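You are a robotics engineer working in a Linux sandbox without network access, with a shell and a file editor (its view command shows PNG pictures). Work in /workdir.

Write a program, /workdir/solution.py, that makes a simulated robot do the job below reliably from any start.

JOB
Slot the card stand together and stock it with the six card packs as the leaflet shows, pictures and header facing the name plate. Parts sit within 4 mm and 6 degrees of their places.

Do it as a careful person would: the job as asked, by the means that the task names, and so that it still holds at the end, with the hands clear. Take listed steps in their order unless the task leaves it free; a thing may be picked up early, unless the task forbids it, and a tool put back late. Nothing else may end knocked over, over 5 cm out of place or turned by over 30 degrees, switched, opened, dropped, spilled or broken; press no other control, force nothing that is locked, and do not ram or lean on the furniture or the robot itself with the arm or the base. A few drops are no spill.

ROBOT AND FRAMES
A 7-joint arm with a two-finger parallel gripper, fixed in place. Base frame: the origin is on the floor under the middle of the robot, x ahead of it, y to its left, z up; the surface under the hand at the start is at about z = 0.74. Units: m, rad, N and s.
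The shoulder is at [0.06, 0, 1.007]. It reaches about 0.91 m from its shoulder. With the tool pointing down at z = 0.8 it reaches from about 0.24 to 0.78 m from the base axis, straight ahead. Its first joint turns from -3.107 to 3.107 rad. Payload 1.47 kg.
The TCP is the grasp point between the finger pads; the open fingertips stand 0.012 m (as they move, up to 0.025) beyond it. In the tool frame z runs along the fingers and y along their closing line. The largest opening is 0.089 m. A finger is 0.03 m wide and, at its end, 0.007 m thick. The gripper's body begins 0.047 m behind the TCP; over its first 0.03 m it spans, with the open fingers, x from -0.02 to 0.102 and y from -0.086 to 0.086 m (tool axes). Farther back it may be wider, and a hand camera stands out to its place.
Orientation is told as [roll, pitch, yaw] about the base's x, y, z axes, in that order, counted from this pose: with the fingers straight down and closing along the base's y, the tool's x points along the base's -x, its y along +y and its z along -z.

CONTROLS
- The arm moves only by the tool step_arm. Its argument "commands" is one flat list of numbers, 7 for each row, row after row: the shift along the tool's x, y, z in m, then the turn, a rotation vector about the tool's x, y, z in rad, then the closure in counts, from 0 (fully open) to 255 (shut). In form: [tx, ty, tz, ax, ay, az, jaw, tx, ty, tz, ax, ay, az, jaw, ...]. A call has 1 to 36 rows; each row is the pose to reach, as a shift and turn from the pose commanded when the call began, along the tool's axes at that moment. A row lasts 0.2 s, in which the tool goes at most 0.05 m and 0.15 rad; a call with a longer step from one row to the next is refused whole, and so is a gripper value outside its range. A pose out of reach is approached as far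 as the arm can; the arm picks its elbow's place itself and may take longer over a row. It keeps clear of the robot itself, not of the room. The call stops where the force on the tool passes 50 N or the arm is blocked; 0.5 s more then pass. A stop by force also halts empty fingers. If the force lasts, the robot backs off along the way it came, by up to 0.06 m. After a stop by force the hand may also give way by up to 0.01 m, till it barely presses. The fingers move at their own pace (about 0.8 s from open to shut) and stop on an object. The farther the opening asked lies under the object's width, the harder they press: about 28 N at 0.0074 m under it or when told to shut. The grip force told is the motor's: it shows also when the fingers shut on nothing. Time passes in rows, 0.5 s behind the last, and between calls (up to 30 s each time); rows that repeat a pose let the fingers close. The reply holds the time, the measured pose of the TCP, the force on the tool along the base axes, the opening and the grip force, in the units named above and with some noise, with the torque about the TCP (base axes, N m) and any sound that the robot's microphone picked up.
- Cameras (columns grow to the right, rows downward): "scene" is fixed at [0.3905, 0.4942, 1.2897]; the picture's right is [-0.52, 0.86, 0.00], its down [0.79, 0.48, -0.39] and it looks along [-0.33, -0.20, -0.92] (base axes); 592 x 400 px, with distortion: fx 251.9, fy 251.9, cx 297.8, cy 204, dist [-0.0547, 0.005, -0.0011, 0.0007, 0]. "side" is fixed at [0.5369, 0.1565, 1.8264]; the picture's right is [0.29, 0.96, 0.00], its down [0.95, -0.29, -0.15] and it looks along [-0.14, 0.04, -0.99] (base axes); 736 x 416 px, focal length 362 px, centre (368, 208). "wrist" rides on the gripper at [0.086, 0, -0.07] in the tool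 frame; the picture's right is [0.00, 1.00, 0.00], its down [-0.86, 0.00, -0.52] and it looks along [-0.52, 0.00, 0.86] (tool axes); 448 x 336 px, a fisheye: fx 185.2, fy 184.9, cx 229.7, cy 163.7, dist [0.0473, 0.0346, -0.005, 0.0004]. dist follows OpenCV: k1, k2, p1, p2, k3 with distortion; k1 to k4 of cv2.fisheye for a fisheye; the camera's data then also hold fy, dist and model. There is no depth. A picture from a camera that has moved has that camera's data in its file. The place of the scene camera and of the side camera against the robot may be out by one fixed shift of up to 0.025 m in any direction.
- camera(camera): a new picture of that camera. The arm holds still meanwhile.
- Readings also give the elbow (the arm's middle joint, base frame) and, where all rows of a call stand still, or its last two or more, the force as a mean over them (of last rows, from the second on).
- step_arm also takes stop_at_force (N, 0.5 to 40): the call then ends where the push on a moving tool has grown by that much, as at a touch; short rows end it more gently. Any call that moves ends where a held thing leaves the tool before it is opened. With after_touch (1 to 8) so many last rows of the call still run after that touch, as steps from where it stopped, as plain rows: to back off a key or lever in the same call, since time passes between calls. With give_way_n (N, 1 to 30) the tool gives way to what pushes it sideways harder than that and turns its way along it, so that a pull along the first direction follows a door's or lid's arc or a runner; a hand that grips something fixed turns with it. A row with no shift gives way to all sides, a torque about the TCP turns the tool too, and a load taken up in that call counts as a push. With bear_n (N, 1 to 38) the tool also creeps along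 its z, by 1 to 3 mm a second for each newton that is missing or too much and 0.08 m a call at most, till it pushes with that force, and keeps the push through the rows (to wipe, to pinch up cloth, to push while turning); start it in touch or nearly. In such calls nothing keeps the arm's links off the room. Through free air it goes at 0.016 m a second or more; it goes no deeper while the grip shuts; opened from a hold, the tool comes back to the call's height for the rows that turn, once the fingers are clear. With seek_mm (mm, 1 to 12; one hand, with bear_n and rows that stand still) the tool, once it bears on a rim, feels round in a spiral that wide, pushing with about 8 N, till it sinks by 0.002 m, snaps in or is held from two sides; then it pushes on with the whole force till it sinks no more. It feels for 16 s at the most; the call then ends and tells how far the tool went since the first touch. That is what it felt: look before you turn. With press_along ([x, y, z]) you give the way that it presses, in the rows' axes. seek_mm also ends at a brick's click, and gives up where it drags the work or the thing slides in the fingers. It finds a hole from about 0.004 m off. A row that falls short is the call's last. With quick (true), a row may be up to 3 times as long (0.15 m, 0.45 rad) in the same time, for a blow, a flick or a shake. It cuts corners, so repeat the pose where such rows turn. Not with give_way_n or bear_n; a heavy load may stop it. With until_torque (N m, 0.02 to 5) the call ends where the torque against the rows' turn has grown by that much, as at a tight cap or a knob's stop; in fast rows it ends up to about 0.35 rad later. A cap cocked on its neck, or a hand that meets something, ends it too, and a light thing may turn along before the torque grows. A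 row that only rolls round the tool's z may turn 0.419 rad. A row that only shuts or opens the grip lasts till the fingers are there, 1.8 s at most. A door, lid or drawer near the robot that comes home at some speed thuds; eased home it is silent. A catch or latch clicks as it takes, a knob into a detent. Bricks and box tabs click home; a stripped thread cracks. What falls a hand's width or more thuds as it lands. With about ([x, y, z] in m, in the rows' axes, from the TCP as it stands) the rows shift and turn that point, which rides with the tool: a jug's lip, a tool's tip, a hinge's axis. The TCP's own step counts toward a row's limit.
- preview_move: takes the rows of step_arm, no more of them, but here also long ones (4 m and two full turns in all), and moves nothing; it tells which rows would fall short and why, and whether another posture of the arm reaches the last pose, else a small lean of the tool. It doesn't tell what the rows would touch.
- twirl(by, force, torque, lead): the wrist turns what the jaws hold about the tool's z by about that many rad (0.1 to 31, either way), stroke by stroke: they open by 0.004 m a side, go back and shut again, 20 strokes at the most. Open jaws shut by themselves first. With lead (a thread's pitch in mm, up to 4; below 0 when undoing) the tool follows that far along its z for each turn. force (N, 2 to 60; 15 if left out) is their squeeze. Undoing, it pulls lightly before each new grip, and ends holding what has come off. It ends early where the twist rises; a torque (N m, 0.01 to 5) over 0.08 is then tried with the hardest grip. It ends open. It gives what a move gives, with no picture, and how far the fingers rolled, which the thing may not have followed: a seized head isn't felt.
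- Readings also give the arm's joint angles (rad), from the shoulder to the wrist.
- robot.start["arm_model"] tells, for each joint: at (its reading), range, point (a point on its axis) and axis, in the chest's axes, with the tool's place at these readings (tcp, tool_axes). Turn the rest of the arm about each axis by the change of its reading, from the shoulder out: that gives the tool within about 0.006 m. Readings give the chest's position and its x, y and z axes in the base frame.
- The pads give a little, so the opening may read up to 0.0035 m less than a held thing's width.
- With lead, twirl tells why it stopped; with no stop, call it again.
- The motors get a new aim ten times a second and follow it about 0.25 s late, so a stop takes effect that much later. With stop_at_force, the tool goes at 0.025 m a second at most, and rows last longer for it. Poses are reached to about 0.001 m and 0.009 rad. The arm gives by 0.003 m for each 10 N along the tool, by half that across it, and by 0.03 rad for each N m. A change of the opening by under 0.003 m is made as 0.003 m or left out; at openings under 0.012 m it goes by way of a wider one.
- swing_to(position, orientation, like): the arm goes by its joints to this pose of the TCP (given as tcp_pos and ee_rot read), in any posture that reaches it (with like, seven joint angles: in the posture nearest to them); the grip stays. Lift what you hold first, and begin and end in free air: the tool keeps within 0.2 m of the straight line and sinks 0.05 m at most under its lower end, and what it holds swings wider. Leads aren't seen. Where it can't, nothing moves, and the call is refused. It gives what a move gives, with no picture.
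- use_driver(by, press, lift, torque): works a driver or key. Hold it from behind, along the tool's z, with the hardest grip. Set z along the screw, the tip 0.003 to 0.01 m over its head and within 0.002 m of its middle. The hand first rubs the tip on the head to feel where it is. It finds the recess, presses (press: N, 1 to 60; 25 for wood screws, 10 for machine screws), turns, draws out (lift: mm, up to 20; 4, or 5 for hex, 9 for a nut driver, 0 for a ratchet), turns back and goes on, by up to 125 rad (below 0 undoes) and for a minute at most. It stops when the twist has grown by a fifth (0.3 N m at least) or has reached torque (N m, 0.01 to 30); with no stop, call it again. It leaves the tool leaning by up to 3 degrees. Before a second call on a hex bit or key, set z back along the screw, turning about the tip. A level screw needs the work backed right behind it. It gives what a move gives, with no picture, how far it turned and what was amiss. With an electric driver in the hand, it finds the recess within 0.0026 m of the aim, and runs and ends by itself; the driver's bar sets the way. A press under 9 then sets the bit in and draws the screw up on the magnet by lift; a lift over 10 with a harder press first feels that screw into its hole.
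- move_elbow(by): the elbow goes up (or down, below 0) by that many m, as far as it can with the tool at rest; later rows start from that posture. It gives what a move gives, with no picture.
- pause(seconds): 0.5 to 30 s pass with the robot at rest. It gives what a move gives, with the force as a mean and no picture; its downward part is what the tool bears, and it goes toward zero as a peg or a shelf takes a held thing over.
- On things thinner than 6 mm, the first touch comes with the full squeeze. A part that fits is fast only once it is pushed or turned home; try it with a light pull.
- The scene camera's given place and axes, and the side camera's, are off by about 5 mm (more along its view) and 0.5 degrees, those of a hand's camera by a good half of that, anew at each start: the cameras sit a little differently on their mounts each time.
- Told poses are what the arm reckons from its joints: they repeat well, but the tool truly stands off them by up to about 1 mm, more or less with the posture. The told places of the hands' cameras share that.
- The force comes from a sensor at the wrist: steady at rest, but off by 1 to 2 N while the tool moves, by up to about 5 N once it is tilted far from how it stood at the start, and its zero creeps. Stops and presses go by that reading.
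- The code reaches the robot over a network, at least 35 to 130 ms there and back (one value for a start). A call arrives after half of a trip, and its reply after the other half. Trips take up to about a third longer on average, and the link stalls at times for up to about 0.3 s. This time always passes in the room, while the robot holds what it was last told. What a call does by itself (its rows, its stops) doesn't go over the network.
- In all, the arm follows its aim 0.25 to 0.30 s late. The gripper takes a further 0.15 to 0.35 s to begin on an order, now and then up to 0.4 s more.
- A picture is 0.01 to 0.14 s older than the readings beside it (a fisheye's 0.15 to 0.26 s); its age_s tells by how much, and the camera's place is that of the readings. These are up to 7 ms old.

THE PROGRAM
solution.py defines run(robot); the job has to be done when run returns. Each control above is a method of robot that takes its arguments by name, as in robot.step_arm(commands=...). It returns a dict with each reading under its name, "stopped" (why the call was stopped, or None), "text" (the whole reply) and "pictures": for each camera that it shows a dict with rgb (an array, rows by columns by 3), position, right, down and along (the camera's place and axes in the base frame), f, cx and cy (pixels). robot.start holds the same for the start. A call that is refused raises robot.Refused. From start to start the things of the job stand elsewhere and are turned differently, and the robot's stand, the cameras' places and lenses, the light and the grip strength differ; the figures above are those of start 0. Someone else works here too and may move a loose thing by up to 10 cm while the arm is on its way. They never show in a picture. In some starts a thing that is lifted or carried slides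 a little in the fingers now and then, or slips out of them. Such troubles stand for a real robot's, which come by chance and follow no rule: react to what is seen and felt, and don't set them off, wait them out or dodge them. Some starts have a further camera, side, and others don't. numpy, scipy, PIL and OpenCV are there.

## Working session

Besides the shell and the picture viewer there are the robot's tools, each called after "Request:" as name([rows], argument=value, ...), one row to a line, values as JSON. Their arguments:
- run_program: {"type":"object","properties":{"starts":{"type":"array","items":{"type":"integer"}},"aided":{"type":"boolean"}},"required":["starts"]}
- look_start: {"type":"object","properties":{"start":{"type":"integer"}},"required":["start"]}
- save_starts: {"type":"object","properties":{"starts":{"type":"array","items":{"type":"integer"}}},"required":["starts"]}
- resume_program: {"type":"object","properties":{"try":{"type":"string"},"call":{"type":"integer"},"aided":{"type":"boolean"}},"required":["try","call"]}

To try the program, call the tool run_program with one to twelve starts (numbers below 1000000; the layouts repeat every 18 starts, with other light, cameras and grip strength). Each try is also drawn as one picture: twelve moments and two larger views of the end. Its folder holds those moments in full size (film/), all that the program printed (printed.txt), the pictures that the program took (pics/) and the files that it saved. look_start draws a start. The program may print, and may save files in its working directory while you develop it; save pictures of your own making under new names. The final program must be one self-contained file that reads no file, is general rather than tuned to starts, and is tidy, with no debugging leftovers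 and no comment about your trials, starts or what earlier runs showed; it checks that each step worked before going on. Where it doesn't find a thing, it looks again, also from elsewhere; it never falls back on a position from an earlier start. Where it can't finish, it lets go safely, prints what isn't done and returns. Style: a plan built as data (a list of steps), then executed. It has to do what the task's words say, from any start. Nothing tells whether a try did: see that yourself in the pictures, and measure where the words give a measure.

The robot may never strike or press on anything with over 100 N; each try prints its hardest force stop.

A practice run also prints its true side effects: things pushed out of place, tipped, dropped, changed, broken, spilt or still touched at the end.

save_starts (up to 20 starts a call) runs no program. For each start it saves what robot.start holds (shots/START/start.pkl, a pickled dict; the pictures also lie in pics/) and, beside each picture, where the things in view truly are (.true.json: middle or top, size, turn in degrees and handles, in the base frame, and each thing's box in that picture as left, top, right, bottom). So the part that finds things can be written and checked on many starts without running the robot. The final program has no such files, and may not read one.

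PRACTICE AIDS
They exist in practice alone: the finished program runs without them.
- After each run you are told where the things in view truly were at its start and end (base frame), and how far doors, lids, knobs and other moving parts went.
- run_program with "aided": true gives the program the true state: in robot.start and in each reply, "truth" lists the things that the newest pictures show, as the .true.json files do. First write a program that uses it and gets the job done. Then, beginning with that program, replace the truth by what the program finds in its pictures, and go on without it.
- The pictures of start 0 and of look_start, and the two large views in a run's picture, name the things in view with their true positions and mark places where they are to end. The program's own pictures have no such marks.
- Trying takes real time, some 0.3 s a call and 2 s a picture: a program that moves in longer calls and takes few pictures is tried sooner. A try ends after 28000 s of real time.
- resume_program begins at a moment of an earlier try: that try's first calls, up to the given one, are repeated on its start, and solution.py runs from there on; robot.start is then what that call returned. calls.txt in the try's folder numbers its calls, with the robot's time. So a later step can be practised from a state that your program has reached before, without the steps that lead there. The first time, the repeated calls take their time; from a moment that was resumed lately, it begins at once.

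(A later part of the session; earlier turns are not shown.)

```bash
cd /workdir; cat src/e_room.py src/f_grips.py src/g_arm.py src/h_plan.py
```

```text
# ---------------------------------------------------------------- room for the hand

class Room:
    """The boxes that the hand has to keep clear of."""

    def __init__(self, bodies):
        self.bodies = bodies
        self.axes = np.array([body.pose[:3, :3] for body in bodies for _ in body.shape.boxes])
        self.middles = np.concatenate([apply(body.pose, body.shape.boxes[:, 0]) for body in bodies])
        self.halves = np.concatenate([body.shape.boxes[:, 1] for body in bodies])

    def gap(self, pose, boxes, enough=0.03):
        """The least distance between these boxes and the room; below zero where they overlap."""
        spans = self.middles - apply(pose, boxes[:, 0])[:, None]
        outside = np.maximum(np.abs(np.einsum("nmj,mjk->nmk", spans, self.axes)) - self.halves, 0)
        radii = np.linalg.norm(boxes[:, 1], axis=1)[:, None]
        mine, theirs = np.nonzero(np.linalg.norm(outside, axis=2) - radii < enough)
        if not len(mine):
            return enough
        other = np.einsum("ji,pjk->pki", pose[:3, :3], self.axes[theirs])
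        own = np.broadcast_to(np.eye(3), other.shape)
        axes = np.concatenate([own, other, np.cross(own[:, :, None], other[:, None]).reshape(-1, 9, 3)], axis=1)
        length = np.linalg.norm(axes, axis=2)
        distance = np.abs(np.einsum("paj,pj->pa", axes, spans[mine, theirs] @ pose[:3, :3]))
        distance -= np.einsum("paj,pj->pa", np.abs(axes), boxes[mine, 1])
        distance -= np.einsum("pak,pk->pa", np.abs(np.einsum("paj,pkj->pak", axes, other)), self.halves[theirs])
        return min(enough, np.where(length > 0.05, distance / (length + 1e-9), -1).max(1).min())

    def arm_gap(self, tool):
        """The same for the wrist and the forearm, less an allowance for the elbow's swing."""
        return min(self.gap(pose, boxes, 0.04) for pose, boxes in arm_links(tool)) - 0.01


def to_polar(tool):
    """A tool pose as radius, bearing and height, its lean and its spin, the last two as the arm sees them."""
    x, y, _ = tool[:3, 3] - SHOULDER
    bearing = np.arctan2(y, x)
    rotation = turn(Z, -bearing) @ tool @ DOWN
    axis = np.cross(Z, rotation[:3, 2])
    lean = unit(axis) * np.arctan2(np.linalg.norm(axis), rotation[2, 2])
    spin = wrap(yaw_of(turn(lean, -1) @ rotation) - np.pi)
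    return np.array([np.hypot(x, y), bearing, tool[2, 3], lean[0], lean[1], spin])


def from_polar(polar):
    radius, bearing, height, lean_x, lean_y, spin = polar
    rotation = turn((lean_x, lean_y, 0), 1) @ turn(Z, spin + np.pi) @ DOWN
    return flat(SHOULDER[0], 0, height, bearing) @ shift(radius) @ rotation


def within_reach(polar, spare=0.01):
    """The pose, drawn in towards the shoulder as far as the arm needs."""
    polar = np.array(polar)
    while reach_left(from_polar(polar)) < spare and polar[0] > 0.3:
        polar[0] -= 0.003
    return from_polar(polar)


def line(start, end, stride=0.02):
    """Poses along the straight way from one pose to another."""
    distance, angle = apart(start, end)
    count = int(max(distance / stride, angle / (4 * stride))) + 1
    step = untwist(inverse(start) @ end)
    return [start @ twist(step * k / count) for k in range(1, count + 1)]


def strain(tools):
    """How awkward poses are for the arm: leaning, stretched out, folded up or at the end of the wrist's turn."""
    spans = (tools[..., :3, 3] - SHOULDER) * (1, 1, 0)
    outward, across, along = unit(spans), tools[..., :3, 0], tools[..., :3, 2]
    lean = lean_of(tools)
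    spin = np.abs(np.arctan2(np.cross(outward, across)[..., 2], (outward * across).sum(-1)))
    room_behind = np.linalg.norm(spans, axis=-1) - 0.35 * (outward * along).sum(-1)
    spare = reach_left(tools)
    cost = (lean / (45 * DEG)) ** 2 + 2 * np.clip(1 - spare / 0.015, 0, 1) + 2 * np.clip((spin / DEG - 160) / 12, 0, 1)
    cost = cost + 30 * np.clip(0.4 - room_behind, 0, None) * np.clip(lean / (20 * DEG), 0, 1) ** 2
    return np.where((lean > 66 * DEG) | (spare < MM) | (across[..., 2] < -0.6), np.inf, cost)


def vantage(eye, target, spins, squint=17 * DEG):
    """The easiest tool pose from which the camera looks from about this place at the target, past the fingers."""
    along = unit(np.subtract(target, eye))
    poses = []
    for spin in spins:
        inward = -turn(Z, np.arctan2(eye[1], eye[0] - SHOULDER[0]) + spin * DEG)[:3, 0]
        down = unit(inward - along * (inward @ along))
        wanted = frame(np.array([np.cross(down, along), down, along]).T, eye) @ turn(X, -squint) @ inverse(CAMERA)
        pose = within_reach(to_polar(wanted), 0.015)
        poses.append((strain(pose) + 15 * apart(pose, wanted)[0] + abs(spin) / 300, spin, pose))
    return min(poses)[2]


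def arch_over(start, end, height, spin_from):
    """Three legs: up to a height, across round the shoulder, and down. The wrist stays within its turn."""
    first, last = to_polar(start), to_polar(end)
    first[5] = spin_from
    spare = min(0.01, reach_left(start), reach_left(end)) - 1e-4
    corners = [first, first.copy(), last.copy(), last]
    corners[1][2], corners[2][2] = max(height, first[2]), max(height, last[2])
    legs = []
    for a, b in zip(corners, corners[1:]):
        count = int(np.linalg.norm((b - a) * (1, 0.65, 1, 0.25, 0.25, 0.18)) / 0.015 + 0.95)
        legs.append([within_reach(a + (b - a) * k / count, spare) for k in range(1, count + 1)])
    return legs


def route(room, load, start, end, spin_from, floor):
    """The lowest way above a floor that keeps the load, boxes with their seats on the tool, clear of the room.

    It begins with a step aside if something hangs over the start.
    """
    def gap(tool):
        return min(room.arm_gap(tool), *(room.gap(tool @ seat, boxes) for seat, boxes in load))

    needs = min(gap(start), 0.003) - 1.5 * MM, 0.025, min(gap(end), 0.003) - 1.5 * MM
    hang = max(tool[2, 3] - lowest(tool @ seat, boxes) for tool in (start, end) for seat, boxes in load)
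    heights = np.arange(max(floor + hang, min(start[2, 3], end[2, 3])), 1.3, 0.015)
    for aside in [0 * X, *(far * turn(Z, k * 45 * DEG)[:3, 0] for far in (0.012, 0.03) for k in range(8))]:
        first = line(start, shift(*aside) @ start, 0.006)
        for height in heights if all(gap(pose) >= needs[0] for pose in first) else ():
            legs = arch_over(first[-1], end, height, spin_from)
            if all(gap(pose) >= needs[k] for k in (0, 1, 2) for pose in legs[k]):
                return first + legs[0], legs[1], legs[2]
    raise Trouble("there is no free way")


# ---------------------------------------------------------------- grips

PAD = np.array([(x, 0, z) for x in np.arange(-14.5, 15) for z in np.arange(-29.5, 0)]) * MM
STAND_OFF = shift(z=-0.045)


def fingertips(axis, anchor, tilt, side):
    """The frame of fingertips at an anchor that close along an axis and lean about it."""
    closing = np.eye(3)[axis]
    along = turn(closing, tilt * DEG)[:3, :3] @ (-Z if axis < 2 else -Y)
    return frame(np.array([np.cross(side * closing, along), side * closing, along]).T, np.multiply(anchor, MM))


def grips(boxes, axis, anchor, tilts, depths, offsets=(0,), cost=0.0, copies=(np.eye(4),)):
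    """Grips that close on boxes along an axis, leaning about that axis, with the tips a depth past an anchor.

    A grip is the tool's pose in the thing's frame, the width between the pads and a cost, which
    grows as the pads touch less of the boxes.
    """
    width, found = 2 * boxes[0, 1, axis], []
    for tilt, side, depth, offset in itertools.product(tilts, (1, -1), depths, offsets):
        tips = fingertips(axis, anchor, tilt, side) @ shift(offset * MM, 0, depth * MM)
        touching = PAD[within(boxes, apply(tips, PAD))]
        if len(touching) >= 45 and touching.std(0).sum() > 6 * MM:
            weakness = 25 / np.sqrt(len(touching)) + abs(offset) / 20
            found += [(copy @ tips @ shift(z=-fingertip(width)), width, cost + weakness) for copy in copies]
    return found


def rim_grips(boxes, axis):
    """Grips on the faces of a board from all round its rim, for a part that has fallen."""
    middle, found = np.average(boxes[:, 0], axis=0, weights=boxes[:, 1].prod(1)), []
    for tilt, offset in itertools.product(range(0, 360, 15), range(-80, 81, 20)):
        ray = apply(fingertips(axis, middle / MM, tilt, 1), (offset * X + np.outer(np.arange(-120, 120), Z)) * MM)
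        for rim in ray[within(boxes, ray)][:1]:
            found += grips(boxes, axis, rim / MM, (tilt,), (18,), cost=2 + np.linalg.norm(rim - middle) / 0.06)
    return found


def edge_grips(axis, anchor, width, down, depth=2):
    """Grips on the edges of a panel that lies flat. A corner of each pad comes down a depth past the anchor."""
    closing, found = np.eye(3)[axis], []
    for tilt, side in itertools.product((-55, -45, -35, -26, -12, 0, 12, 26, 35, 45, 55), (1, -1)):
        along = turn(closing, tilt * DEG)[:3, :3] @ down
        across = np.cross(side * closing, along)
        tips = frame(np.array([across, side * closing, along]).T,
                     (anchor + depth * down - 15.5 * across * np.sign(round(across @ down, 3))) * MM)
        found.append((tips @ shift(z=-fingertip(width * MM)), width * MM, 5))
    return found


def panel_grips(shape, height):
    found = grips(shape.boxes, 1, (0, 0, height), range(-30, 31, 10), (14, 19)) + rim_grips(shape.boxes, 1)
    found += grips(shape.boxes, 1, (0, 0, height), (0,), (10,), cost=1)
    for x, down in itertools.product((-45, -15, 15, 45), (Y, -Y)):
        found += edge_grips(2, (x, 0, height / 2), height, down) if height * MM < FULL_OPENING else []
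    return found


def side_grips(shape, inward):
    board = shape.boxes[shape.boxes[:, 0, 0] == 0]
    found = grips(board, 0, (0, 19, 110), (-10, 0, 10), (18,)) + rim_grips(board, 0)
    for (y, height), down in itertools.product(((-9, 76), (-26, 76), (-43, 42)), (X, -X)):
        found += edge_grips(2, (0, y, height / 2), height, down)
    for (middle, half), axis in itertools.product(shape.boxes[shape.boxes[:, 0, 0] != 0] / MM, (1, 2)):
        found += edge_grips(axis, middle, 2 * half[axis], -inward * X, 1.7)
    return found


TILTS = (-62, -55, -45, -35, -25, -15, 0, 15, 25, 35, 45, 55, 62)
GRIPS = {
    LEFT_SIDE: side_grips(LEFT_SIDE, 1),
    RIGHT_SIDE: side_grips(RIGHT_SIDE, -1),
    LOW_RAIL: panel_grips(LOW_RAIL, 38),
    TALL_RAIL: panel_grips(TALL_RAIL, 72),
    HEADER: panel_grips(HEADER, 125),
    SHELF: (grips(SHELF.boxes[1:], 0, (0, 0, 53), TILTS, (4, 9, 15, 25), (-12, -6, 0, 6, 12))
            + grips(SHELF.boxes[1:], 0, (0, 0, 30), (-120, -90, -60, -45, 45, 60, 90, 120), (0, 8), cost=1)
            + grips(SHELF.boxes[1:], 1, (0, 0, 45), TILTS, (4, 10, 20), (-10, 0, 10))
            + rim_grips(SHELF.boxes, 1) + rim_grips(SHELF.boxes[:1], 2)),
    PACK: (grips(PACK.boxes, 0, (0, 0, 38), TILTS, (7, 12, 20), (-10, -5, 0, 5, 10), copies=QUARTERS)
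           + grips(PACK.boxes, 0, (0, 0, 0), (-135, -120, -105, -90, -75, -60, -45, 45, 60, 75, 90, 105, 120, 135),
                   (-4, 0, 6), cost=1, copies=QUARTERS[:2])
           + grips(PACK.boxes, 1, (0, 0, 38), TILTS, (15, 28), (-15, 0, 15), copies=QUARTERS)),
}
GRIPS = {shape: [np.array(column) for column in zip(*rows)] for shape, rows in GRIPS.items()}


def opening(width, tight=False):
    """How wide the fingers open to take a thing of this width, or to let it go in a tight place."""
    return min(FULL_OPENING, width + (0.004 if tight and width > 0.012 else 0.012 if tight else 0.016))


class Spot:
    """A pose where a thing rests or is to rest, and what each grip costs there.

    way lists the offsets, in the base frame, by which the thing comes down to it;
    back is the side from which the camera sees little of it.
    """

    def __init__(self, room, shape, pose, way=(0.03 * Z,), taking=False, back=np.zeros(3)):
        self.room, self.shape, self.pose, self.way, self.taking = room, shape, pose, way, taking
        self.itself = Room([Body("", shape, pose)])
        self.tools = pose @ GRIPS[shape][0]
        passes = np.array([self.tools, shift(*way[0]) @ self.tools, self.tools @ STAND_OFF])
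        self.guess = strain(passes).max(0) + np.maximum(self.tools[:, :3, 0] @ back, 0)
        self.known = {}

    def cost(self, grip):
        if grip not in self.known:
            self.known[grip] = self.guess[grip] + self.tightness(grip)
        return self.known[grip]

    def tightness(self, grip):
        """What it costs that the hand has little room here; infinite if it has none."""
        tool, width = self.tools[grip], GRIPS[self.shape][1][grip]
        hand = hand_boxes(opening(width) if self.taking else max(width, opening(0.005, True)))
        if self.itself.gap(tool, hand_boxes(opening(width, True))) < 1.5 * MM:
            return np.inf
        least = np.inf
        for pose in [tool, *line(tool, tool @ STAND_OFF, 0.016), *(shift(*offset) @ tool for offset in self.way)]:
            least = min(least, self.room.gap(pose, hand, 0.008))
            if least < (1.5 if self.taking else 0.4) * MM:
                return np.inf
        if min(self.room.arm_gap(tool), self.room.arm_gap(tool @ STAND_OFF)) < 0.003:
            return np.inf
        return 3 * (1 - least / 0.008) ** 2


def best_grip(start, goals):
    """The cheapest grip that suits a spot and one of the goals: its cost, its number and that goal."""
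    guesses = GRIPS[start.shape][2] + start.guess + np.array([goal.guess for goal in goals])
    best = (np.inf, None, None)
    for k, grip in zip(*np.unravel_index(np.argsort(guesses, axis=None), guesses.shape)):
        if guesses[k, grip] >= best[0]:
            break
        if np.isfinite(start.cost(grip)):
            cost = GRIPS[start.shape][2][grip] + start.cost(grip) + goals[k].cost(grip)
            if cost < best[0]:
                best = (cost, grip, goals[k])
    return best


def mat_stops(room, shape, bench):
    """Free places on the mat to set a thing down for a new grip: a spot to put it on and one to take it from."""
    probe = np.array([box((-25, 25), (-25, 25), (12, 100))])
    places = [bench @ shift(x, y) for x in np.arange(-0.34, 0.35, 0.015) for y in np.arange(-0.24, 0.15, 0.015)]
    loose = Room([body for body in room.bodies if body.shape is not BENCH])

    def merit(place):
        radius = np.linalg.norm((place[:3, 3] - SHOULDER)[:2])
        return loose.gap(place, probe, 0.06) - 0.35 * max(0, abs(radius - 0.56) - 0.08) - 0.01 * abs(radius - 0.56)

    def on_mat(pose):
        return (np.abs(apply(inverse(bench) @ pose, shape.points[::20])[:, :2]) < MAT_SIZE / 2 - 0.005).all()

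    places, stops = sorted(places, key=merit, reverse=True)[:250], []
    for rest, yaw in itertools.product(RESTS[shape], range(0, 360, 30)):
        chosen = []
        for pose in (place @ turn(Z, yaw * DEG) @ rest for place in places):
            if all(np.linalg.norm((pose - other)[:3, 3]) > 0.07 for other in chosen):
                chosen += [pose] if on_mat(pose) and loose.gap(pose, shape.boxes) > 0.015 else []
            if len(chosen) == 4:
                break
        stops += [(Spot(room, shape, pose), Spot(room, shape, pose, taking=True)) for pose in chosen]
    return stops


def fixture_stops(room, shape, fixture):
    """The same on top of the plinth, or for a panel in the free slots of the rack, upright or on its end."""
    others = Room([body for body in room.bodies if body is not fixture])
    if fixture.shape is PLINTH:
        seats = [flat(x, 0, 0, yaw * DEG) @ rest
                 for x in (-0.03, 0.03) for yaw in range(0, 360, 20) for rest in RESTS[shape]]
    else:
        seats = [shift(*slot[:3, 3]) @ flip @ stance
                 for _, slot in RACK_SLOTS for flip in FLIPS for stance in STANCES.get(shape, ())]
    return [(Spot(room, shape, pose, (0.022 * Z,)), Spot(room, shape, pose, taking=True))
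            for pose in (fixture.pose @ seat for seat in seats) if others.gap(pose, shape.boxes) > 0.005]


def plan_grip(start, goals, stops, direct=True):
    """The first grip and goal of the cheapest way to one of the goals, with as few stopovers as will do."""
    best = best_grip(start, goals) if direct else (np.inf, None, None)
    if best[0] < 7.5:
        return best[1:]
    stops, onward = stops(), {goal: 0.0 for goal in goals}
    for _ in range(3):
        last, onward = onward, {}
        for put, take in stops:
            if put not in last:
                cost, _, goal = best_grip(take, list(last))
                if goal:
                    onward[put] = last[goal] + cost
        ways = [(cost + onward[put], grip, put) for put in onward for cost, grip, _ in [best_grip(start, [put])]]
        best = min([best, *ways], key=lambda way: way[0])
        if best[2] or not onward:
            break
    return best[1:]


# ---------------------------------------------------------------- the arm

class Arm:
    """Moves the tool and keeps track of where it was told to be (aim) and where it is (tool)."""

    def __init__(self, robot):
        self.robot, self.reading = robot, robot.start
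        self.jaw, self.holding, self.correction = 0.0, None, np.eye(4)
        self.aim = self.tool

    @property
    def told(self):
        return frame(Rotation.from_euler("xyz", self.reading["ee_rot"]).as_matrix(), self.reading["tcp_pos"]) @ DOWN

    @property
    def tool(self):
        return self.correction @ self.told

    @property
    def width(self):
        return self.reading["width"]

    @property
    def spin(self):
        """The wrist's spin as in to_polar, but counted on past half a turn where the last joint is."""
        joint = -self.reading["joint angles"][6]
        return joint + wrap(to_polar(self.aim)[5] - joint)

    def correct(self, tool):
        """Takes note of where the tool truly is."""
        self.aim = tool @ inverse(self.tool) @ self.aim
        self.correction = tool @ inverse(self.told)

    def call(self, control, **arguments):
        try:
            return getattr(self.robot, control)(**arguments)
        except self.robot.Refused as refusal:
            raise Trouble(f"the robot refused: {refusal}") from refusal

    def send(self, poses, **options):
        """One call. Gives why it stopped, or None."""
        back = inverse(self.aim)
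        rows = [float(value) for pose in poses for value in (*untwist(back @ pose), self.jaw)]
        self.reading = self.call("step_arm", commands=rows, **options)
        distance, angle = apart(self.tool, poses[-1])
        stopped = self.reading["stopped"] or ("it fell short" if distance > 0.005 or angle > 0.04 else None)
        if not stopped:
            self.aim = poses[-1]
        elif "stop_at_force" in options:
            way = untwist(back @ poses[-1])
            self.aim = self.aim @ twist(way * ((back @ self.tool)[:3, 3] @ way[:3]) / (way[:3] @ way[:3]))
        if stopped and ("stop_at_force" not in options or apart(self.aim, self.tool)[0] > 0.003):
            self.aim = self.tool
        gone = "left the tool" in (stopped or "")
        if self.holding and (gone or self.width < max(self.holding - 0.002, self.holding / 2)):
            self.holding = None
            raise Trouble("the part slipped out of the fingers")
        return stopped

    def follow(self, poses, speed):
        """Goes through the poses, easing in and out, at most at this speed in m/s."""
        poses = [self.aim, *poses]
        steps = [untwist(inverse(a) @ b) for a, b in zip(poses, poses[1:])]
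        marks = np.cumsum([0] + [max(np.linalg.norm(s[:3]), 0.2 * np.linalg.norm(s[3:]), 1e-6) for s in steps])
        stride, at, k, rows = 0.0, 0.0, 0, []
        while at < marks[-1]:
            stride = min(0.2 * speed, 0.028, stride + 0.006, 0.003 + np.sqrt(0.01 * (marks[-1] - at)))
            at = min(at + stride, marks[-1])
            k = min(np.searchsorted(marks, at, "right"), len(steps)) - 1
            rows.append(poses[k] @ twist(steps[k] * (at - marks[k]) / (marks[k + 1] - marks[k])))
        rows.append(poses[-1])
        for first in range(0, len(rows), 36):
            stopped = self.send(rows[first:first + 36])
            if stopped:
                raise Trouble(f"a move stopped: {stopped}")
        self.aim = self.aim @ twist(0.3 * untwist(inverse(self.aim) @ self.tool))

    def move(self, pose, speed=0.06):
        self.follow([pose], speed)

    def feel(self, pose, force, speed=0.025):
        """Goes straight to the pose unless it meets this force; tells whether it did."""
        poses = line(self.aim, pose, 0.2 * speed)
        return any(self.send(poses[first:first + 36], stop_at_force=force) for first in range(0, len(poses), 36))

    def open_to(self, width):
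        self.jaw, self.holding = float(np.clip(255 * (1 - width / FULL_OPENING), 0, 255)), None
        self.send([self.aim] * 2)

    def raise_elbow(self):
        if abs(self.reading["joint angles"][2]) > 0.5:
            self.reading = self.call("move_elbow", by=0.3)

    def unwind(self):
        """Swings back into the plain posture, high above the bench, if the shoulder has wound itself up."""
        if abs(self.reading["joint angles"][2]) > 1.4:
            polar, spin = to_polar(self.aim), np.clip(self.spin, -2.5, 2.5)
            self.follow(arch_over(self.aim, self.aim, 1.1, self.spin)[0] or [self.aim], 0.14)
            pose = from_polar((0.45, polar[1], 1.12, 0, 0, spin))
            angles = Rotation.from_matrix((pose @ DOWN)[:3, :3]).as_euler("xyz")
            self.reading = self.call("swing_to", position=pose[:3, 3].tolist(), orientation=angles.tolist(),
                                     like=[float(polar[1]), -0.1, 0, 1.7, 0, 1.5, float(-spin)])
            self.correction, self.aim = np.eye(4), pose

    def look(self, mount):
        return Picture(self.call("camera", camera="wrist")["pictures"]["wrist"], mount, self.width)


# ---------------------------------------------------------------- the plan

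# place: in mm from the middle of the plinth's top, with the name plate towards -y.
# aim: how far from that place to steer. way: where the part pauses on its way down, from the aim.
Step = namedtuple("Step", "action part place aim way reversible", defaults=("", None, (0, 0, 0), (), False))
TIERS = (("rose", 35, 74), ("sunflower", 0, 40), ("strawberry", -35, 6))
FITTINGS = [
    Step("install", "left side", (-85, 0, -11), way=((0, 0, 22),)),
    Step("install", "right side", (85, 0, -11), way=((0, 0, 22),)),
    Step("install", "low rail", (0, -52.5, 2.7), way=((0, 0, 39),), reversible=True),
    Step("install", "tall rail", (0, -17.5, 2.7), way=((0, 0, 73),), reversible=True),
    Step("install", "tall rail", (0, 17.5, 36.7), way=((0, 0, 73),), reversible=True),
    Step("install", "header", (0, 52.5, 70.7), way=((0, 0, 73),)),
    *(Step("install", "shelf", (0, y, z), (0, 0.8, 0), ((0, -5, 70), (0, -5, 44), (0, 0, 42)), reversible=True)
      for _, y, z in TIERS),
    *(Step("install", f"{kind} pack", (42 * side, y, z + 43), (1.5 * side, 0, 2.5), ((0, 0, 62),))
      for kind, y, z in TIERS for side in (-1, 1)),
]
PLAN = [Step("survey"), Step("gather"), *FITTINGS, Step("inspect")]
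```

```bash
cd /workdir; cat src/i_eyes.py
```

```text
# ---------------------------------------------------------------- keeping track of the bench

SWAY = give(1.2, 1.2, 0.8, 0.1, 0.1, 0.1)
MOUNTING = give(2, 2, 3, 0.3, 0.3, 0.3)
SEATED = give(0.7, 0.7, 0.4, 0.7, 0.7, 0.5)
STANDING = give(0.4, 0.4, 0, 0, 0, 0.2)
TOLERANCE = 3.2 * MM, 5 * DEG

# Where the camera goes to survey the bench, and what it looks at, in the bench's frame.
VIEWS = (((0.15, -0.22, 0.36), (0.17, -0.18, 0)), ((0.38, -0.25, 0.34), (0.33, -0.15, 0)),
         ((0.43, -0.02, 0.34), (0.33, -0.07, 0)), ((0.15, 0.04, 0.34), (0.22, -0.03, 0)),
         ((-0.12, 0.0, 0.36), (-0.12, -0.06, 0)), ((-0.31, -0.19, 0.36), (-0.24, -0.14, 0)))


def looseness(body):
    """How far a thing at rest may be from where it is thought to be."""
    return SEATED if body.parent else leeway(body, 1.5, 1.5 if settled(body) is None else 0.3)


class Watcher:
    """Moves the hand and its camera about, and keeps a picture of the bench in mind."""

    def __init__(self, robot):
        self.arm = Arm(robot)
        self.mount = Body("camera", None, CAMERA)
        self.things, self.missing, self.placed = [], [], {}
        self.bench = self.rack = self.plinth = self.white = self.held = None
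        self.rounds = itertools.cycle(((-100, 0, 100), (-70, 30, 130), (-130, -30, 70)))

    def room(self, *without):
        return Room([body for body in self.things if body not in without])

    def loose(self):
        return [body for body in self.things if body.shape in GRIPS and body.parent is None]

    def movable(self):
        """The things that may move by themselves: not the bench, nor the parts that later ones have built in."""
        built_in = [body for body in list(self.placed.values())[:-1] if body.shape is not PACK]
        return [body for body in self.things[2:] if body not in built_in]

    def go(self, pose, speed=0.14, floor=MAT + 0.085):
        """Takes the hand, with what it holds, over everything to a pose."""
        arm = self.arm
        load = [(np.eye(4), hand_boxes(round(arm.width, 3)))]
        arm.correct(arm.told)
        if self.held:
            load.append((self.held.local, self.held.shape.boxes))
        else:
            arm.unwind()
        up, across, down = route(self.room(self.held), load, arm.aim, pose, arm.spin, floor)
        if lean_of(pose) > 30 * DEG and down:
            arm.follow([arm.aim, *up, *across], speed)
            arm.raise_elbow()
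            up = across = []
        arm.follow([*up, *across, *down, pose], speed)
        arm.raise_elbow()

    def spread(self, width):
        """Sets the opening, after lifting the hand as far as that needs."""
        room, arm = self.room(), self.arm
        lifts = [shift(z=height) @ arm.aim for height in np.arange(0, 0.1, 0.01)]
        clear = next((pose for pose in lifts if room.gap(pose, hand_boxes(width)) > 0.003), lifts[0])
        if clear is not lifts[0]:
            arm.move(clear)
        arm.open_to(width)

    def look(self):
        picture = self.arm.look(self.mount)
        if self.held:
            self.held.parent = picture.hand
        return picture

    def measure(self, free):
        """Takes a picture, places the hand by all that it shows, and fits what is free."""
        picture = self.look()
        found = fit([picture], self.things[2:], self.things, {picture.hand: SWAY, **free})
        self.arm.correct(picture.hand.pose)
        return picture, found

    def views(self, sights):
        """Pictures from these places, or from as little higher as leaves the hand room."""
        pictures, room = [], self.room()
        for eye, target, spins in sights:
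            for pose in (vantage(eye + lift * Z, target, spins) for lift in np.arange(0, 0.16, 0.02)):
                if min(room.gap(pose, hand_boxes(0.004)), room.arm_gap(pose)) > 0.027:
                    self.go(pose, floor=MAT + 0.17)
                    pictures.append(self.look())
                    break
        return pictures

    def circle(self, target, spins=(-100, 0, 100)):
        """Pictures of a place from several sides."""
        bearing = np.arctan2(target[1], target[0] - SHOULDER[0])
        return self.views((target + 0.27 * Z + 0.11 * turn(Z, bearing + spin * DEG)[:3, 0], target, (spin,))
                          for spin in sorted(spins, reverse=bool(self.arm.spin > 0)))

    def tour(self, spins=range(-150, 151, 30)):
        """Pictures of the whole bench."""
        return self.views((*apply(self.bench.pose, view), spins) for view in VIEWS)

    def find_bench(self):
        """Looks down from high up till it has seen the whole mat. Gives the last picture."""
        blue, bearing = blue_ground(self.look()), to_polar(self.arm.aim)[1]
        for swing in (0, 0, 25, -25, 60, -60, 100, -100):
            if blue.sum() > 300:
                bearing = np.arctan2(*(GROUND[blue].mean(0) - SHOULDER)[1::-1])
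            eye = apply(flat(SHOULDER[0], 0, 1.2, np.clip(bearing + swing * DEG, -2.6, 2.6)), 0.44 * X)
            pose = vantage(eye, eye - Z, (0,), 0)
            self.arm.follow(sum(arch_over(self.arm.aim, pose, 1.09, self.arm.spin), []), 0.16)
            picture = self.look()
            blue |= blue_ground(picture)
            pose = mat_frame(GROUND[blue]) if blue.sum() > 2000 else None
            if pose is not None:
                self.bench = Body("bench", BENCH, pose)
                self.things = [self.bench, Body("leaflet", LEAFLET, pose @ LEAFLET_PLACE)]
                return picture
        raise Trouble("the mat is nowhere to be seen")

    def calibrate(self, pictures):
        """Fits mat, leaflet and the camera's mount together, from several guesses of how deep the camera sits."""
        bench, leaflet = self.things
        guess, fits = bench.pose, []
        for depth in (-11, -6, -1, 4, 9):
            bench.local, leaflet.local, self.mount.local = guess, guess @ LEAFLET_PLACE, CAMERA @ shift(z=depth * MM)
            for size in (6, 3):
                free = {bench: give(size, size, yaw=size / 6), leaflet: give(size, size, size / 3, 1, 0, size / 6),
                        self.mount: MOUNTING}
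                found = fit(pictures, self.things, self.things, free)
            fits.append((sum(found.values())[0].sum(), depth, bench.local, leaflet.local, self.mount.local))
        bench.local, leaflet.local, self.mount.local = max(fits)[2:]

    def adjust(self, pictures, mount=False):
        """Fits all things, and the hand in each picture, to these pictures."""
        free = {self.mount: MOUNTING} if mount else {}
        free.update({picture.hand: 0.6 * SWAY for picture in pictures})
        free.update({body: looseness(body) for body in self.movable()})
        return fit(pictures, self.things[2:], self.things, free)

    def lose(self, body):
        """Notes that a thing, with what rides on it, is not where it was."""
        self.missing.append([body] + [other for other in self.things if body in other.chain()[1:]])
        self.things = [other for other in self.things if other not in self.missing[-1]]

    def hints(self, body):
        """Where a lost thing is likely to be: where it was, and the slots and places that take it."""
        poses = [body.pose] if body.pose[2, 3] else []
        if poses and body.shape in GRIPS:
            poses += [self.rack.pose @ slot for name, slot in RACK_SLOTS if name == body.name]
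            poses += [self.place(step) for step in FITTINGS if step.part == body.name]
        return poses

    def place(self, step):
        return self.plinth.pose @ shift(*np.multiply(step.place, MM))

    def in_place(self, step, body, distance, angle):
        middle = shift(*body.shape.boxes[:, 0].mean(0))
        errors = [apart(self.place(step) @ flip @ middle, body.pose @ middle) for flip in FLIPS[:1 + step.reversible]]
        return np.less(errors, (distance, angle)).all(1).any()

    def read(self, pictures, body):
        """Sets a pack's pose right by its print. Tells whether it had been wrong."""
        change = true_turn(pictures, body, self.things) if body.shape is PACK else None
        if change is not None:
            body.local = body.local @ change
        return change is not None

    def locate(self, pictures):
        """Searches these pictures for what is missing, for as long as that finds more."""
        found = []
        while self.missing:
            sights, count = [Sight(picture, self.white, self.things) for picture in pictures], len(found)
            for family in list(self.missing):
                body, before = family[0], family[0].pose
                if find(sights, family, self.things, self.hints(body)):
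                    self.missing.remove(family)
                    self.things += family
                    found.append((body, before))
                    for sight, member in itertools.product(sights, family):
                        sight.cover(member.name, member.pose, member.shape.boxes)
                else:
                    body.put(before)
            if len(found) == count:
                break
        for body, before in found:
            pose = settled(body)
            body.put(body.pose if pose is None else pose)
            if body.shape is PACK:
                body.put(max(body.pose @ QUARTERS, key=lambda pose: pose[:3, 2] @ before[:3, 2]))
                self.read(pictures, body)

    def search(self, pictures, *targets):
        """Locates what is missing. While something is not found, looks round the targets, then over the whole bench."""
        self.locate(pictures)
        further = [functools.partial(self.circle, target, (-150, -50, 50, 150)) for target in targets]
        for more in further + [functools.partial(self.tour, spins) for spins in ((-30, 0, 30), (-120, 120))]:
            if self.missing:
                pictures = pictures + more()
                self.locate(pictures)
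        return pictures

    def survey(self):
        """Finds the bench, then the rack with its panels and the plinth, then the shelves and the packs."""
        self.arm.open_to(0.004)
        pictures = [self.find_bench(), *self.tour()]
        self.white = white_of(pictures)
        self.calibrate(pictures)
        self.rack, self.plinth = Body("rack", RACK, np.eye(4)), Body("plinth", PLINTH, np.eye(4))
        panels = [Body(name, SHAPES[name], slot, self.rack) for name, slot in RACK_SLOTS]
        self.missing = [[self.rack, *panels], [self.plinth]]
        pictures = self.search(pictures)
        if self.missing:
            raise Trouble(f"the {self.missing[0][0].name} is nowhere to be seen")
        pictures += self.circle(self.plinth.pose[:3, 3])
        self.adjust(pictures, mount=True)
        self.missing = [[Body(step.part, SHAPES[step.part], np.eye(4))]
                        for step in FITTINGS[::-1] if SHAPES[step.part] in (SHELF, PACK)]
        self.adjust(self.search(pictures), mount=True)

    def take_stock(self, target):
        """Looks round a place, finds again what has moved, and notes which parts are still in the stand."""
        self.spread(0.004)
        pictures = self.circle(target, next(self.rounds))
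        for body, found in self.adjust(pictures).items():
            if body in self.movable() and amiss(found, 0.6 if body in self.loose() else 0.45):
                self.lose(body)
        pictures = self.search(pictures, target)
        self.adjust(pictures)
        for step, body in list(self.placed.items()):
            if body not in self.things or not self.in_place(step, body, 0.008, 10 * DEG):
                body.put(self.placed.pop(step).pose)
        for step, body in itertools.product(FITTINGS, self.loose()):
            if body.name == step.part and step not in self.placed and self.in_place(step, body, *TOLERANCE):
                self.placed[step] = body
        for body in self.placed.values():
            body.put(body.pose, self.plinth)
        return pictures
```

```bash
cd /workdir; cat src/j_worker.py src/z_dev.py src/z_drop3.py
```

```text
# ---------------------------------------------------------------- handling the parts

RELEASED = give(1.2, 1.2, 2, 1, 1, 0.8)
NUDGES = ((0, 0), (0, 0), (0.9, 0), (-0.9, 0), (0, 1), (0, -1), (0.9, 1), (-0.9, -1), (0.9, -1), (-0.9, 1))
WIDE_NUDGES = [(0, y) for y in (0, 0, 1, -1, 2, -2, 3, -3)]


class Worker(Watcher):
    """Carries out the steps of the plan."""

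    def __init__(self, robot):
        super().__init__(robot)
        self.grip = self.origin = self.focus = None
        self.redone, self.failed = [], []

    # ------------------------------------------------------------ what to do next

    def to_come(self, steps):
        """The parts that these steps will add to the stand."""
        return [Body(step.part, SHAPES[step.part], self.place(step)) for step in steps if step not in self.placed]

    def goals(self, step, room):
        """The spots in the stand that would do for a step."""
        stand, shape = self.plinth.pose, SHAPES[step.part]
        way = [stand[:3, :3] @ offset * MM for offset in step.way]
        aim = self.place(step) @ shift(*np.multiply(step.aim, MM))
        back = stand[:3, 1] * (1 if shape in STANCES else 4)
        return [Spot(room, shape, aim @ flip, way, back=back) for flip in FLIPS[:1 + step.reversible]]

    def start(self, body, *without):
        """Where a part rests, as a spot to take it from. Grips that have failed on it cost more."""
        spot, widths = Spot(self.room(body, *without), body.shape, body.pose, taking=True), GRIPS[body.shape][1]
        for grip in (grip for other, grip in self.failed if other is body):
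            spot.guess += 0.7 * (widths == widths[grip]) + 1.5 * (np.arange(len(widths)) == grip)
        return spot

    def stops(self, room, shape, *keep_off):
        """All stopovers for a part that are clear of these spaces."""
        stops = fixture_stops(room, shape, self.rack) + mat_stops(room, shape, self.bench.pose)
        stops += fixture_stops(room, shape, self.plinth)
        return [stop for stop in stops if all(stop[0].itself.gap(*space) > 0.01 for space in keep_off)]

    def in_the_way(self, steps):
        """The loose parts that lie where these steps are to put theirs."""
        parts = self.to_come(steps)
        return [body for body in self.loose() if parts and Room(parts).gap(body.pose, body.shape.boxes) < 0.005]

    def aside(self, body, *keep_off):
        """The move by which a part is best set aside for later, clear of these spaces, or None."""
        step = next(step for step in FITTINGS if step.part == body.name and step not in self.placed)
        start = self.start(body)
        later = Room(start.room.bodies + self.to_come(FITTINGS[:FITTINGS.index(step)]))
        goals = self.goals(step, later)
        grip, goal = plan_grip(start, goals, lambda: self.stops(later, body.shape, *keep_off), direct=False)
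        if goal is None and not self.placed and body.shape not in STANCES:
            tops = [self.plinth.pose @ turn(Z, yaw * DEG) @ RESTS[body.shape][0] for yaw in range(0, 360, 15)]
            grip, goal = best_grip(start, [Spot(start.room, body.shape, top) for top in tops])[1:]
        return goal and (body, grip, goal, None)

    def moves(self, step):
        """The moves that would bring a step nearer, best first.

        A move is a part, a grip, where to put the part, and the step if that completes it.
        """
        yield from (self.aside(body) for body in self.in_the_way([step]) if body.name != step.part)
        options = []
        for body in self.things:
            if body.name == step.part and body not in self.placed.values():
                start = self.start(body)
                goals, distance = self.goals(step, start.room), np.linalg.norm(body.pose[:3, 3] - SHOULDER)
                urgent = body in self.in_the_way(FITTINGS) or body.pose[2, 2] < 0.99
                options.append((min(best_grip(start, goals)[0], 20) + distance - 30 * urgent, body, start, goals))
        options.sort(key=lambda option: option[0])
        for _, body, start, goals in options:
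            face_down = body.shape is PACK and body.pose[2, 1] > 0.7
            grip, goal = plan_grip(start, goals, lambda: self.stops(start.room, body.shape), direct=not face_down)
            yield goal and (body, grip, goal, step if goal in goals else None)
        for (_, body, _, _), other in itertools.product(options, self.things):
            near = apart(body.pose, other.pose)[0] < 0.25
            if near and other.shape in GRIPS and other not in (body, *self.placed.values()):
                freed = self.start(body, other)
                grip, goal = plan_grip(freed, self.goals(step, freed.room), lambda: self.stops(freed.room, body.shape))
                if goal:
                    hand = hand_boxes(opening(GRIPS[body.shape][1][grip]))
                    yield self.aside(other, (freed.tools[grip], hand), (goal.tools[grip], hand))

    # ------------------------------------------------------------ one move

    def confirm(self, body):
        """Measures a part that is about to be taken, and checks the others in view. Gives the picture."""
        for _ in range(3):
            before = body.pose
            picture, found = self.measure({body: looseness(body)})
            for other in [body, *self.loose()]:
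                if amiss(found[other], 0.6 if other is body else 0.45):
                    self.focus = other.pose[:3, 3]
                    self.lose(other)
                    raise Trouble(f"the {other.name} is not where it was")
            if apart(before, body.pose)[0] < 0.003:
                break
        return picture

    def take(self, body, grip):
        """Picks a part up. Leaves it, and gives False, if it turns out to stand another way round."""
        arm, (pose, width, _) = self.arm, (column[grip] for column in GRIPS[body.shape])
        self.focus = body.pose[:3, 3]
        self.spread(opening(width))
        self.go(body.pose @ pose @ STAND_OFF)
        picture = self.confirm(body)
        if self.read([picture], body):
            return False
        arm.move(body.pose @ pose @ shift(z=-0.03))
        touched = arm.feel(body.pose @ pose, 6)
        miss = untwist(inverse(body.pose @ pose) @ arm.tool)
        self.held, self.grip, self.origin = body, grip, body.pose
        body.local, body.parent = inverse(pose @ twist(miss * (1, 0, 1, 0, 1, 0))), picture.hand
        if touched:
            raise Trouble(f"the fingers met something on their way to the {body.name}")
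        arm.open_to(max(0.0, width - (0.006 if body.shape is PACK else 0.008)))
        gripped = max(0.0015, width - 0.0052) < arm.width < width + 0.002
        if not gripped or amiss(self.measure({body: self.slack(0, 0.4)})[1][body], 0.5):
            raise Trouble(f"the fingers missed the {body.name}")
        arm.holding = arm.width
        if arm.feel(shift(z=0.018) @ arm.aim, 12):
            raise Trouble(f"the {body.name} is caught")
        return True

    def slack(self, slide, swing):
        """The give of the held part in the fingers, if it may have slid down and swung by so many mm and degrees."""
        axes = self.held.local[:3, :3]
        closing, down = np.abs(axes[1]), np.abs((self.arm.tool[2, :3] * (1, 0, 1)) @ axes)
        return give(*(0.8 - 0.3 * closing + slide * down + (swing - 0.4) * (1 - closing)),
                    *(0.4 + (swing - 0.4) * (0.3 + 0.7 * closing)))

    def measure_load(self):
        """Measures the held part against the stand. It counts as swung only if that fits the picture clearly better."""
        body = self.held
        picture, found = self.measure({self.plinth: STANDING, body: self.slack(2, 0.4)})
        steady, seat = share(found[body]), body.local
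        swung = share(fit([picture], [body], self.things, {body: self.slack(4, 4)})[body])
        if swung < max(steady + 0.15, 0.7):
            body.local = seat
            if amiss(found[body], 0.4):
                raise Trouble(f"the {body.name} has shifted in the fingers")

    def put(self, goal, step=None):
        """Sets the held part down: in the stand if a step is given, else on a stopover."""
        arm, body, anchor = self.arm, self.held, self.plinth if step else self.bench
        seat, width = inverse(anchor.pose) @ goal.pose, GRIPS[body.shape][1][self.grip]

        def tool_at(offset):
            return shift(*offset) @ anchor.pose @ seat @ inverse(body.local)

        def goes_down(nudge):
            for k, offset in enumerate(goal.way):
                if k and arm.feel(tool_at(offset + nudge), 5):
                    return False
                if k < 2:
                    self.measure_load()
                    arm.move(tool_at(offset + nudge), 0.03)
            room, ends = self.room(body), [tool_at(nudge - sink * Z) for sink in np.arange(6, -8, -1) * MM]
            arm.feel(next((end for end in ends if room.gap(end, hand_boxes(width), 0.004) > 0), ends[-1]), 5, 0.02)
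            return arm.tool[2, 3] - tool_at(nudge)[2, 3] < min(0.011, goal.way[0][2] / 3.5)

        self.go(tool_at(goal.way[0]), 0.1)
        self.focus = goal.pose[:3, 3]
        for nudge in NUDGES if step else WIDE_NUDGES:
            if goes_down(anchor.pose[:3, :2] @ nudge * MM):
                break
            arm.move(shift(z=tool_at(goal.way[0])[2, 3] - arm.aim[2, 3]) @ arm.aim, 0.04)
        else:
            raise Trouble(f"the {body.name} does not go in")
        arm.open_to(opening(width, True))
        self.held = None
        body.put(anchor.pose @ seat, self.plinth if step else None)
        if step:
            self.placed[step] = body
        arm.move(arm.aim @ STAND_OFF, 0.05)
        picture, found = self.measure({self.plinth: STANDING, body: RELEASED if step else looseness(body)})
        if amiss(found[body], 0.5 if step else 0.65) or step and not self.in_place(step, body, *TOLERANCE):
            self.review(self.take_stock(self.focus), [step])
        elif self.read([picture], body):
            self.review([], [step])

    def shift_part(self, body, grip, goal, step):
        """Carries out one move, and remembers the grip if it fails."""
        try:
            if self.take(body, grip):
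                self.put(goal, step)
        except Trouble:
            self.failed += [(body, grip)] if self.held else []
            raise

    def review(self, pictures, steps):
        """Takes those of these steps as not done whose part sits badly and can be taken out again."""
        for step, body in [(step, self.placed[step]) for step in steps if step in self.placed]:
            self.read(pictures, body)
            if not self.in_place(step, body, *TOLERANCE) and body in self.movable() and self.redone.count(step) < 2:
                start = self.start(body)
                if best_grip(start, [start])[2]:
                    self.redone.append(step)
                    body.put(self.placed.pop(step).pose)

    # ------------------------------------------------------------ the steps

    def gather(self):
        """Fetches the loose parts that will be hard to get at once the stand is up."""
        def effort(body, bodies):
            spot = Spot(Room(bodies), body.shape, body.pose, taking=True)
            return best_grip(spot, [spot])[0] / 2

        for _ in range(8):
            fixed = [body for body in self.things if body not in self.loose()]
            screened = [body for body in self.loose()
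                        if effort(body, fixed + self.to_come(FITTINGS)) > max(effort(body, fixed) + 1.5, 5)]
            move = next(filter(None, map(self.aside, self.in_the_way(FITTINGS) + screened)), None)
            if move is None:
                return
            self.shift_part(*move)

    def install(self, step):
        """Brings a part to its place, by way of stopovers if need be, after any earlier one that has come out."""
        for _ in range(12):
            due = next((due for due in FITTINGS[:FITTINGS.index(step) + 1] if due not in self.placed), None)
            if due is None:
                return
            move = next(filter(None, self.moves(due)), None)
            if move is None:
                raise Trouble(f"no {due.part} can be taken")
            self.shift_part(*move)
        raise Trouble(f"the {step.part} does not get to its place")

    def inspect(self):
        """Looks the finished stand over, and mends what can be mended."""
        self.review(self.take_stock(apply(self.plinth.pose, 0.07 * Z)), FITTINGS)
        self.install(FITTINGS[-1])

    # ------------------------------------------------------------ when something goes wrong

    def free_hand(self):
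        """Puts what is held back or on a stopover, failing that straight down, and lifts the hand clear."""
        arm = self.arm
        with contextlib.suppress(*TROUBLES):
            if arm.holding:
                arm.feel(shift(z=0.03) @ arm.aim, 10)
                room, shape = self.room(self.held), self.held.shape
                spots = [Spot(room, shape, self.origin), *(put for put, _ in self.stops(room, shape))]
                self.put(min(spots, key=lambda spot: spot.cost(self.grip) + (spot is not spots[0])))
        with contextlib.suppress(*TROUBLES):
            if arm.holding:
                arm.feel(shift(z=TABLE - arm.aim[2, 3]) @ arm.aim, 5)
        if self.held:
            body, self.held = self.held, None
            body.put(arm.tool @ body.local)
            self.focus = np.r_[body.pose[:2, 3], MAT + 0.03]
            body.put(self.origin)
            self.lose(body)
        if self.grip is not None or arm.jaw:
            arm.open_to(arm.width + 0.012)
        arm.feel(shift(z=0.05) @ arm.aim, 10)

    def attempt(self, step):
        """Carries a step out, taking stock and trying again after each trouble. Gives the last trouble, or None."""
        action, last = getattr(self, step.action), None
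        for _ in range(8):
            try:
                if last:
                    self.free_hand()
                if last and step.action != "survey":
                    self.take_stock(self.plinth.pose[:3, 3] if self.focus is None else self.focus)
                return action(step) if step.part else action()
            except TROUBLES as trouble:
                last = trouble
        return last

    def withdraw(self):
        """Lets go safely of anything still held and raises the hand well clear."""
        with contextlib.suppress(*TROUBLES):
            self.free_hand()
        with contextlib.suppress(*TROUBLES):
            self.arm.follow([self.arm.aim, *arch_over(self.arm.aim, self.arm.aim, 1.05, self.arm.spin)[0]], 0.1)


def run(robot):
    worker = Worker(robot)
    for step in PLAN:
        trouble = worker.attempt(step)
        if trouble:
            print(f"Stopped at: {step.action} {step.part}".strip() + f", because {trouble}.")
            break
    worker.withdraw()
    undone = [step.part for step in FITTINGS
              if step not in worker.placed or not worker.in_place(step, worker.placed[step], 4 * MM, 6 * DEG)]
    print("Not in place: " + ", ".join(undone) if undone else "The stand is built and stocked.")


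import pickle, traceback, builtins, sys, time
DETAIL = []; EVENTS = []
def note(*a): DETAIL.append(' '.join(map(str, a)))
def event(*a): note('**', *a); EVENTS.append(' '.join(map(str, a)))
np.set_printoptions(suppress=True, precision=2, linewidth=200)
def fmt(T): v = untwist(T); return np.r_[v[:3]/MM, v[3:]/DEG].round(1)
f1 = lambda v: ' '.join(f'{x:.1f}' for x in v)
NAMES = {v: k for k, v in list(globals().items()) if isinstance(v, Shape)}
_find = find
def find(sights, family, things, hints=()):
    t = time.process_time(); r = _find(sights, family, things, hints); b = family[0]; v = sum(fit([s.picture for s in sights], family, things + family, {}).values())
    note('  find', b.name, r, len(sights), f'{share(v):.2f}/{v[1].sum():.0f} {time.process_time() - t:.0f}s', fmt(b.pose)); return r
Base = Worker
class Worker(Base):
    def __init__(self, robot):
        super().__init__(robot); self.log = []; globals()['W'] = self
        cam = robot.camera
        def camera(**k):
            r = cam(**k); self.raw = r; self.calls += 1; return r
        robot.camera = camera; self.calls = 0
        st = robot.step_arm; seen = set()
        def step_arm(**k):
            r = st(**k); self.calls += 1; lines = [x for x in r['text'].split('\n') if not any(x.startswith(y) for y in ('t:', 'tcp_pos', 'ee_rot', 'ft_force', 'mean force', 'wrist_t', 'width', 'grip_f', 'joint', 'elbow', 'chest'))]
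            key = ''.join(c for c in ' '.join(lines) if not c.isdigit())
            if key not in seen or 'heard' in key: seen.add(key); note('  >>', r['t'], lines, r['stopped'])
            return r
        robot.step_arm = step_arm
        feel = self.arm.feel
        def feel2(pose, *a):
            r = feel(pose, *a); note('  feel', r, f1(fmt(inverse(pose) @ self.arm.tool)), '|', f1(self.arm.reading['ft_force'])); return r
        self.arm.feel = feel2
    def state(self):
        return [dict(name=b.name, shape=NAMES[b.shape], pose=b.pose, held=b is self.held, placed=b in self.placed.values(), parent=b.parent and b.parent.name) for b in self.things]
    def look(self):
        p = super().look(); self.pic = p; self.told = p.hand.pose; self.locals = {b: b.local for b in self.things}
        f = sys._getframe(1); names = []
        while f: names.append(f.f_code.co_name); f = f.f_back
        tag = next(n for n in names if n in ('survey', 'take_stock', 'measure_load', 'take', 'put'))
        self.log.append(dict(tag=tag, pic=self.raw['pictures']['wrist'], width=p.width, q=self.arm.reading['joint angles'], t=self.arm.reading['t'], truth=self.raw.get('truth'), before=self.state(), mount=self.mount.local, white=self.white)); p.entry = self.log[-1]
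        return p
    def measure(self, free):
        picture, found = super().measure(free); body = list(free)[-1]; l = self.log[-1]
        l.update(after=self.state(), name=body.name, index=self.things.index(body), hand=picture.hand.pose)
        out = f"{share(found[body]):.2f}/{found[body][1].sum():.0f} d[{f1(fmt(inverse(self.locals[body]) @ body.local))}] hand[{f1(fmt(inverse(self.told) @ picture.hand.pose)[:3])}]"
        out += ' ' + ','.join(f'{b.name}:{share(v):.2f}' for b, v in found.items() if b is not body and amiss(v, .6))
        note(len(self.log) - 1, f"t{self.arm.reading['t']:.0f}", l['tag'], body.name, out)
        return picture, found
    def measure_load(self):
        super().measure_load(); d = fmt(inverse(self.locals[self.held]) @ self.held.local); e = inverse(self.pic.hand.pose) @ self.pic.entry['after'][self.pic.entry['index']]['pose']
        if apart(e, self.held.local)[0] > 1e-6: event('swung', self.held.name, f1(d))
    def adjust(self, pictures, mount=False):
        found = super().adjust(pictures, mount)
        for p in pictures: p.entry.update(hand=p.hand.pose, mount=self.mount.local, after=self.state())
        note('adjust', len(pictures), f'#{len(self.log)}', f1(fmt(inverse(CAMERA) @ self.mount.local)), ' '.join(f'{b.name[:4]}:{share(v):.2f}' for b, v in found.items())); return found
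    def lose(self, body): event('lose', body.name); super().lose(body)
    def read(self, pictures, body):
        r = super().read(pictures, body)
        if r: (event if self.log[-1]['tag'] != 'survey' else note)('read turned', body.name)
        return r
    def shift_part(self, body, grip, goal, step):
        T = body.pose @ GRIPS[body.shape][0][grip]
        (note if step else event)('move', body.name, 'final' if step else 'aside', f'w{GRIPS[body.shape][1][grip] * 1000:.0f} lean {lean_of(T) / DEG:.0f}>{lean_of(goal.tools[grip]) / DEG:.0f}')
        super().shift_part(body, grip, goal, step)
    def review(self, pictures, steps):
        n = len(self.redone); super().review(pictures, steps)
        if len(steps) == 1 or len(self.redone) > n: event('review', steps[0] and steps[0].part, 'redo', [s.part for s in self.redone[n:]])
    def free_hand(self):
        e = sys._getframe(1).f_locals.get('last')
        if e: event(f"t{self.arm.reading['t']:.0f} #{len(self.log)} TROUBLE", e, self.held and self.held.name, f'z{self.arm.tool[2, 3]:.3f}'); note('   at', [f.name for f in traceback.extract_tb(e.__traceback__)])
        super().free_hand()
_run = run
def run(robot):
    try: _run(robot)
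    except Exception: print(traceback.format_exc()[-900:])
    finally:
        err = [np.abs(fmt(inverse(W.place(s)) @ b.pose)[:3]).max() for s, b in W.placed.items()]
        for s, b in W.placed.items(): note('final', s.part, fmt(inverse(W.place(s)) @ b.pose))
        print('; '.join(EVENTS)[:1500], '| worst', max(err or [0]))
        pickle.dump(W.log, open('log.pkl', 'wb')); open('detail.txt', 'w').write('\n'.join(DETAIL))

# dev only: lets go of panels on the way, to exercise the recovery
Logged = Worker
class Worker(Logged):
    def __init__(self, robot):
        super().__init__(robot); self.dropped = set(); self.rng = np.random.default_rng(int(abs(robot.start['joint angles'][0]) * 1e3 + robot.start['pictures']['wrist']['rgb'].sum()) % 99991)
    def go(self, pose, speed=0.14, floor=MAT + 0.085):
        b, arm = self.held, self.arm
        if b and b.shape in (SHELF, PACK) and b not in self.dropped and self.rng.random() < 0.35:
            self.dropped.add(b)
            legs = route(self.room(b), [(np.eye(4), hand_boxes(round(arm.width, 3))), (b.local, b.shape.boxes)], arm.aim, pose, arm.spin, floor)
            P = sum(legs, []); k = int(len(P) * self.rng.uniform(.1, .95)) + 1
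            arm.follow(P[:k], speed); w = arm.width; arm.open_to(w + .004); arm.open_to(0)
            raise Trouble('test drop')
        if b: self.dropped.add(b)
        super().go(pose, speed, floor)
    def attempt(self, step):
        self.fails = 0
        return super().attempt(step)
    def take_stock(self, target):
        self.fails += 1
        if self.fails > 6: raise RuntimeError('gave up')
        return super().take_stock(target)
```

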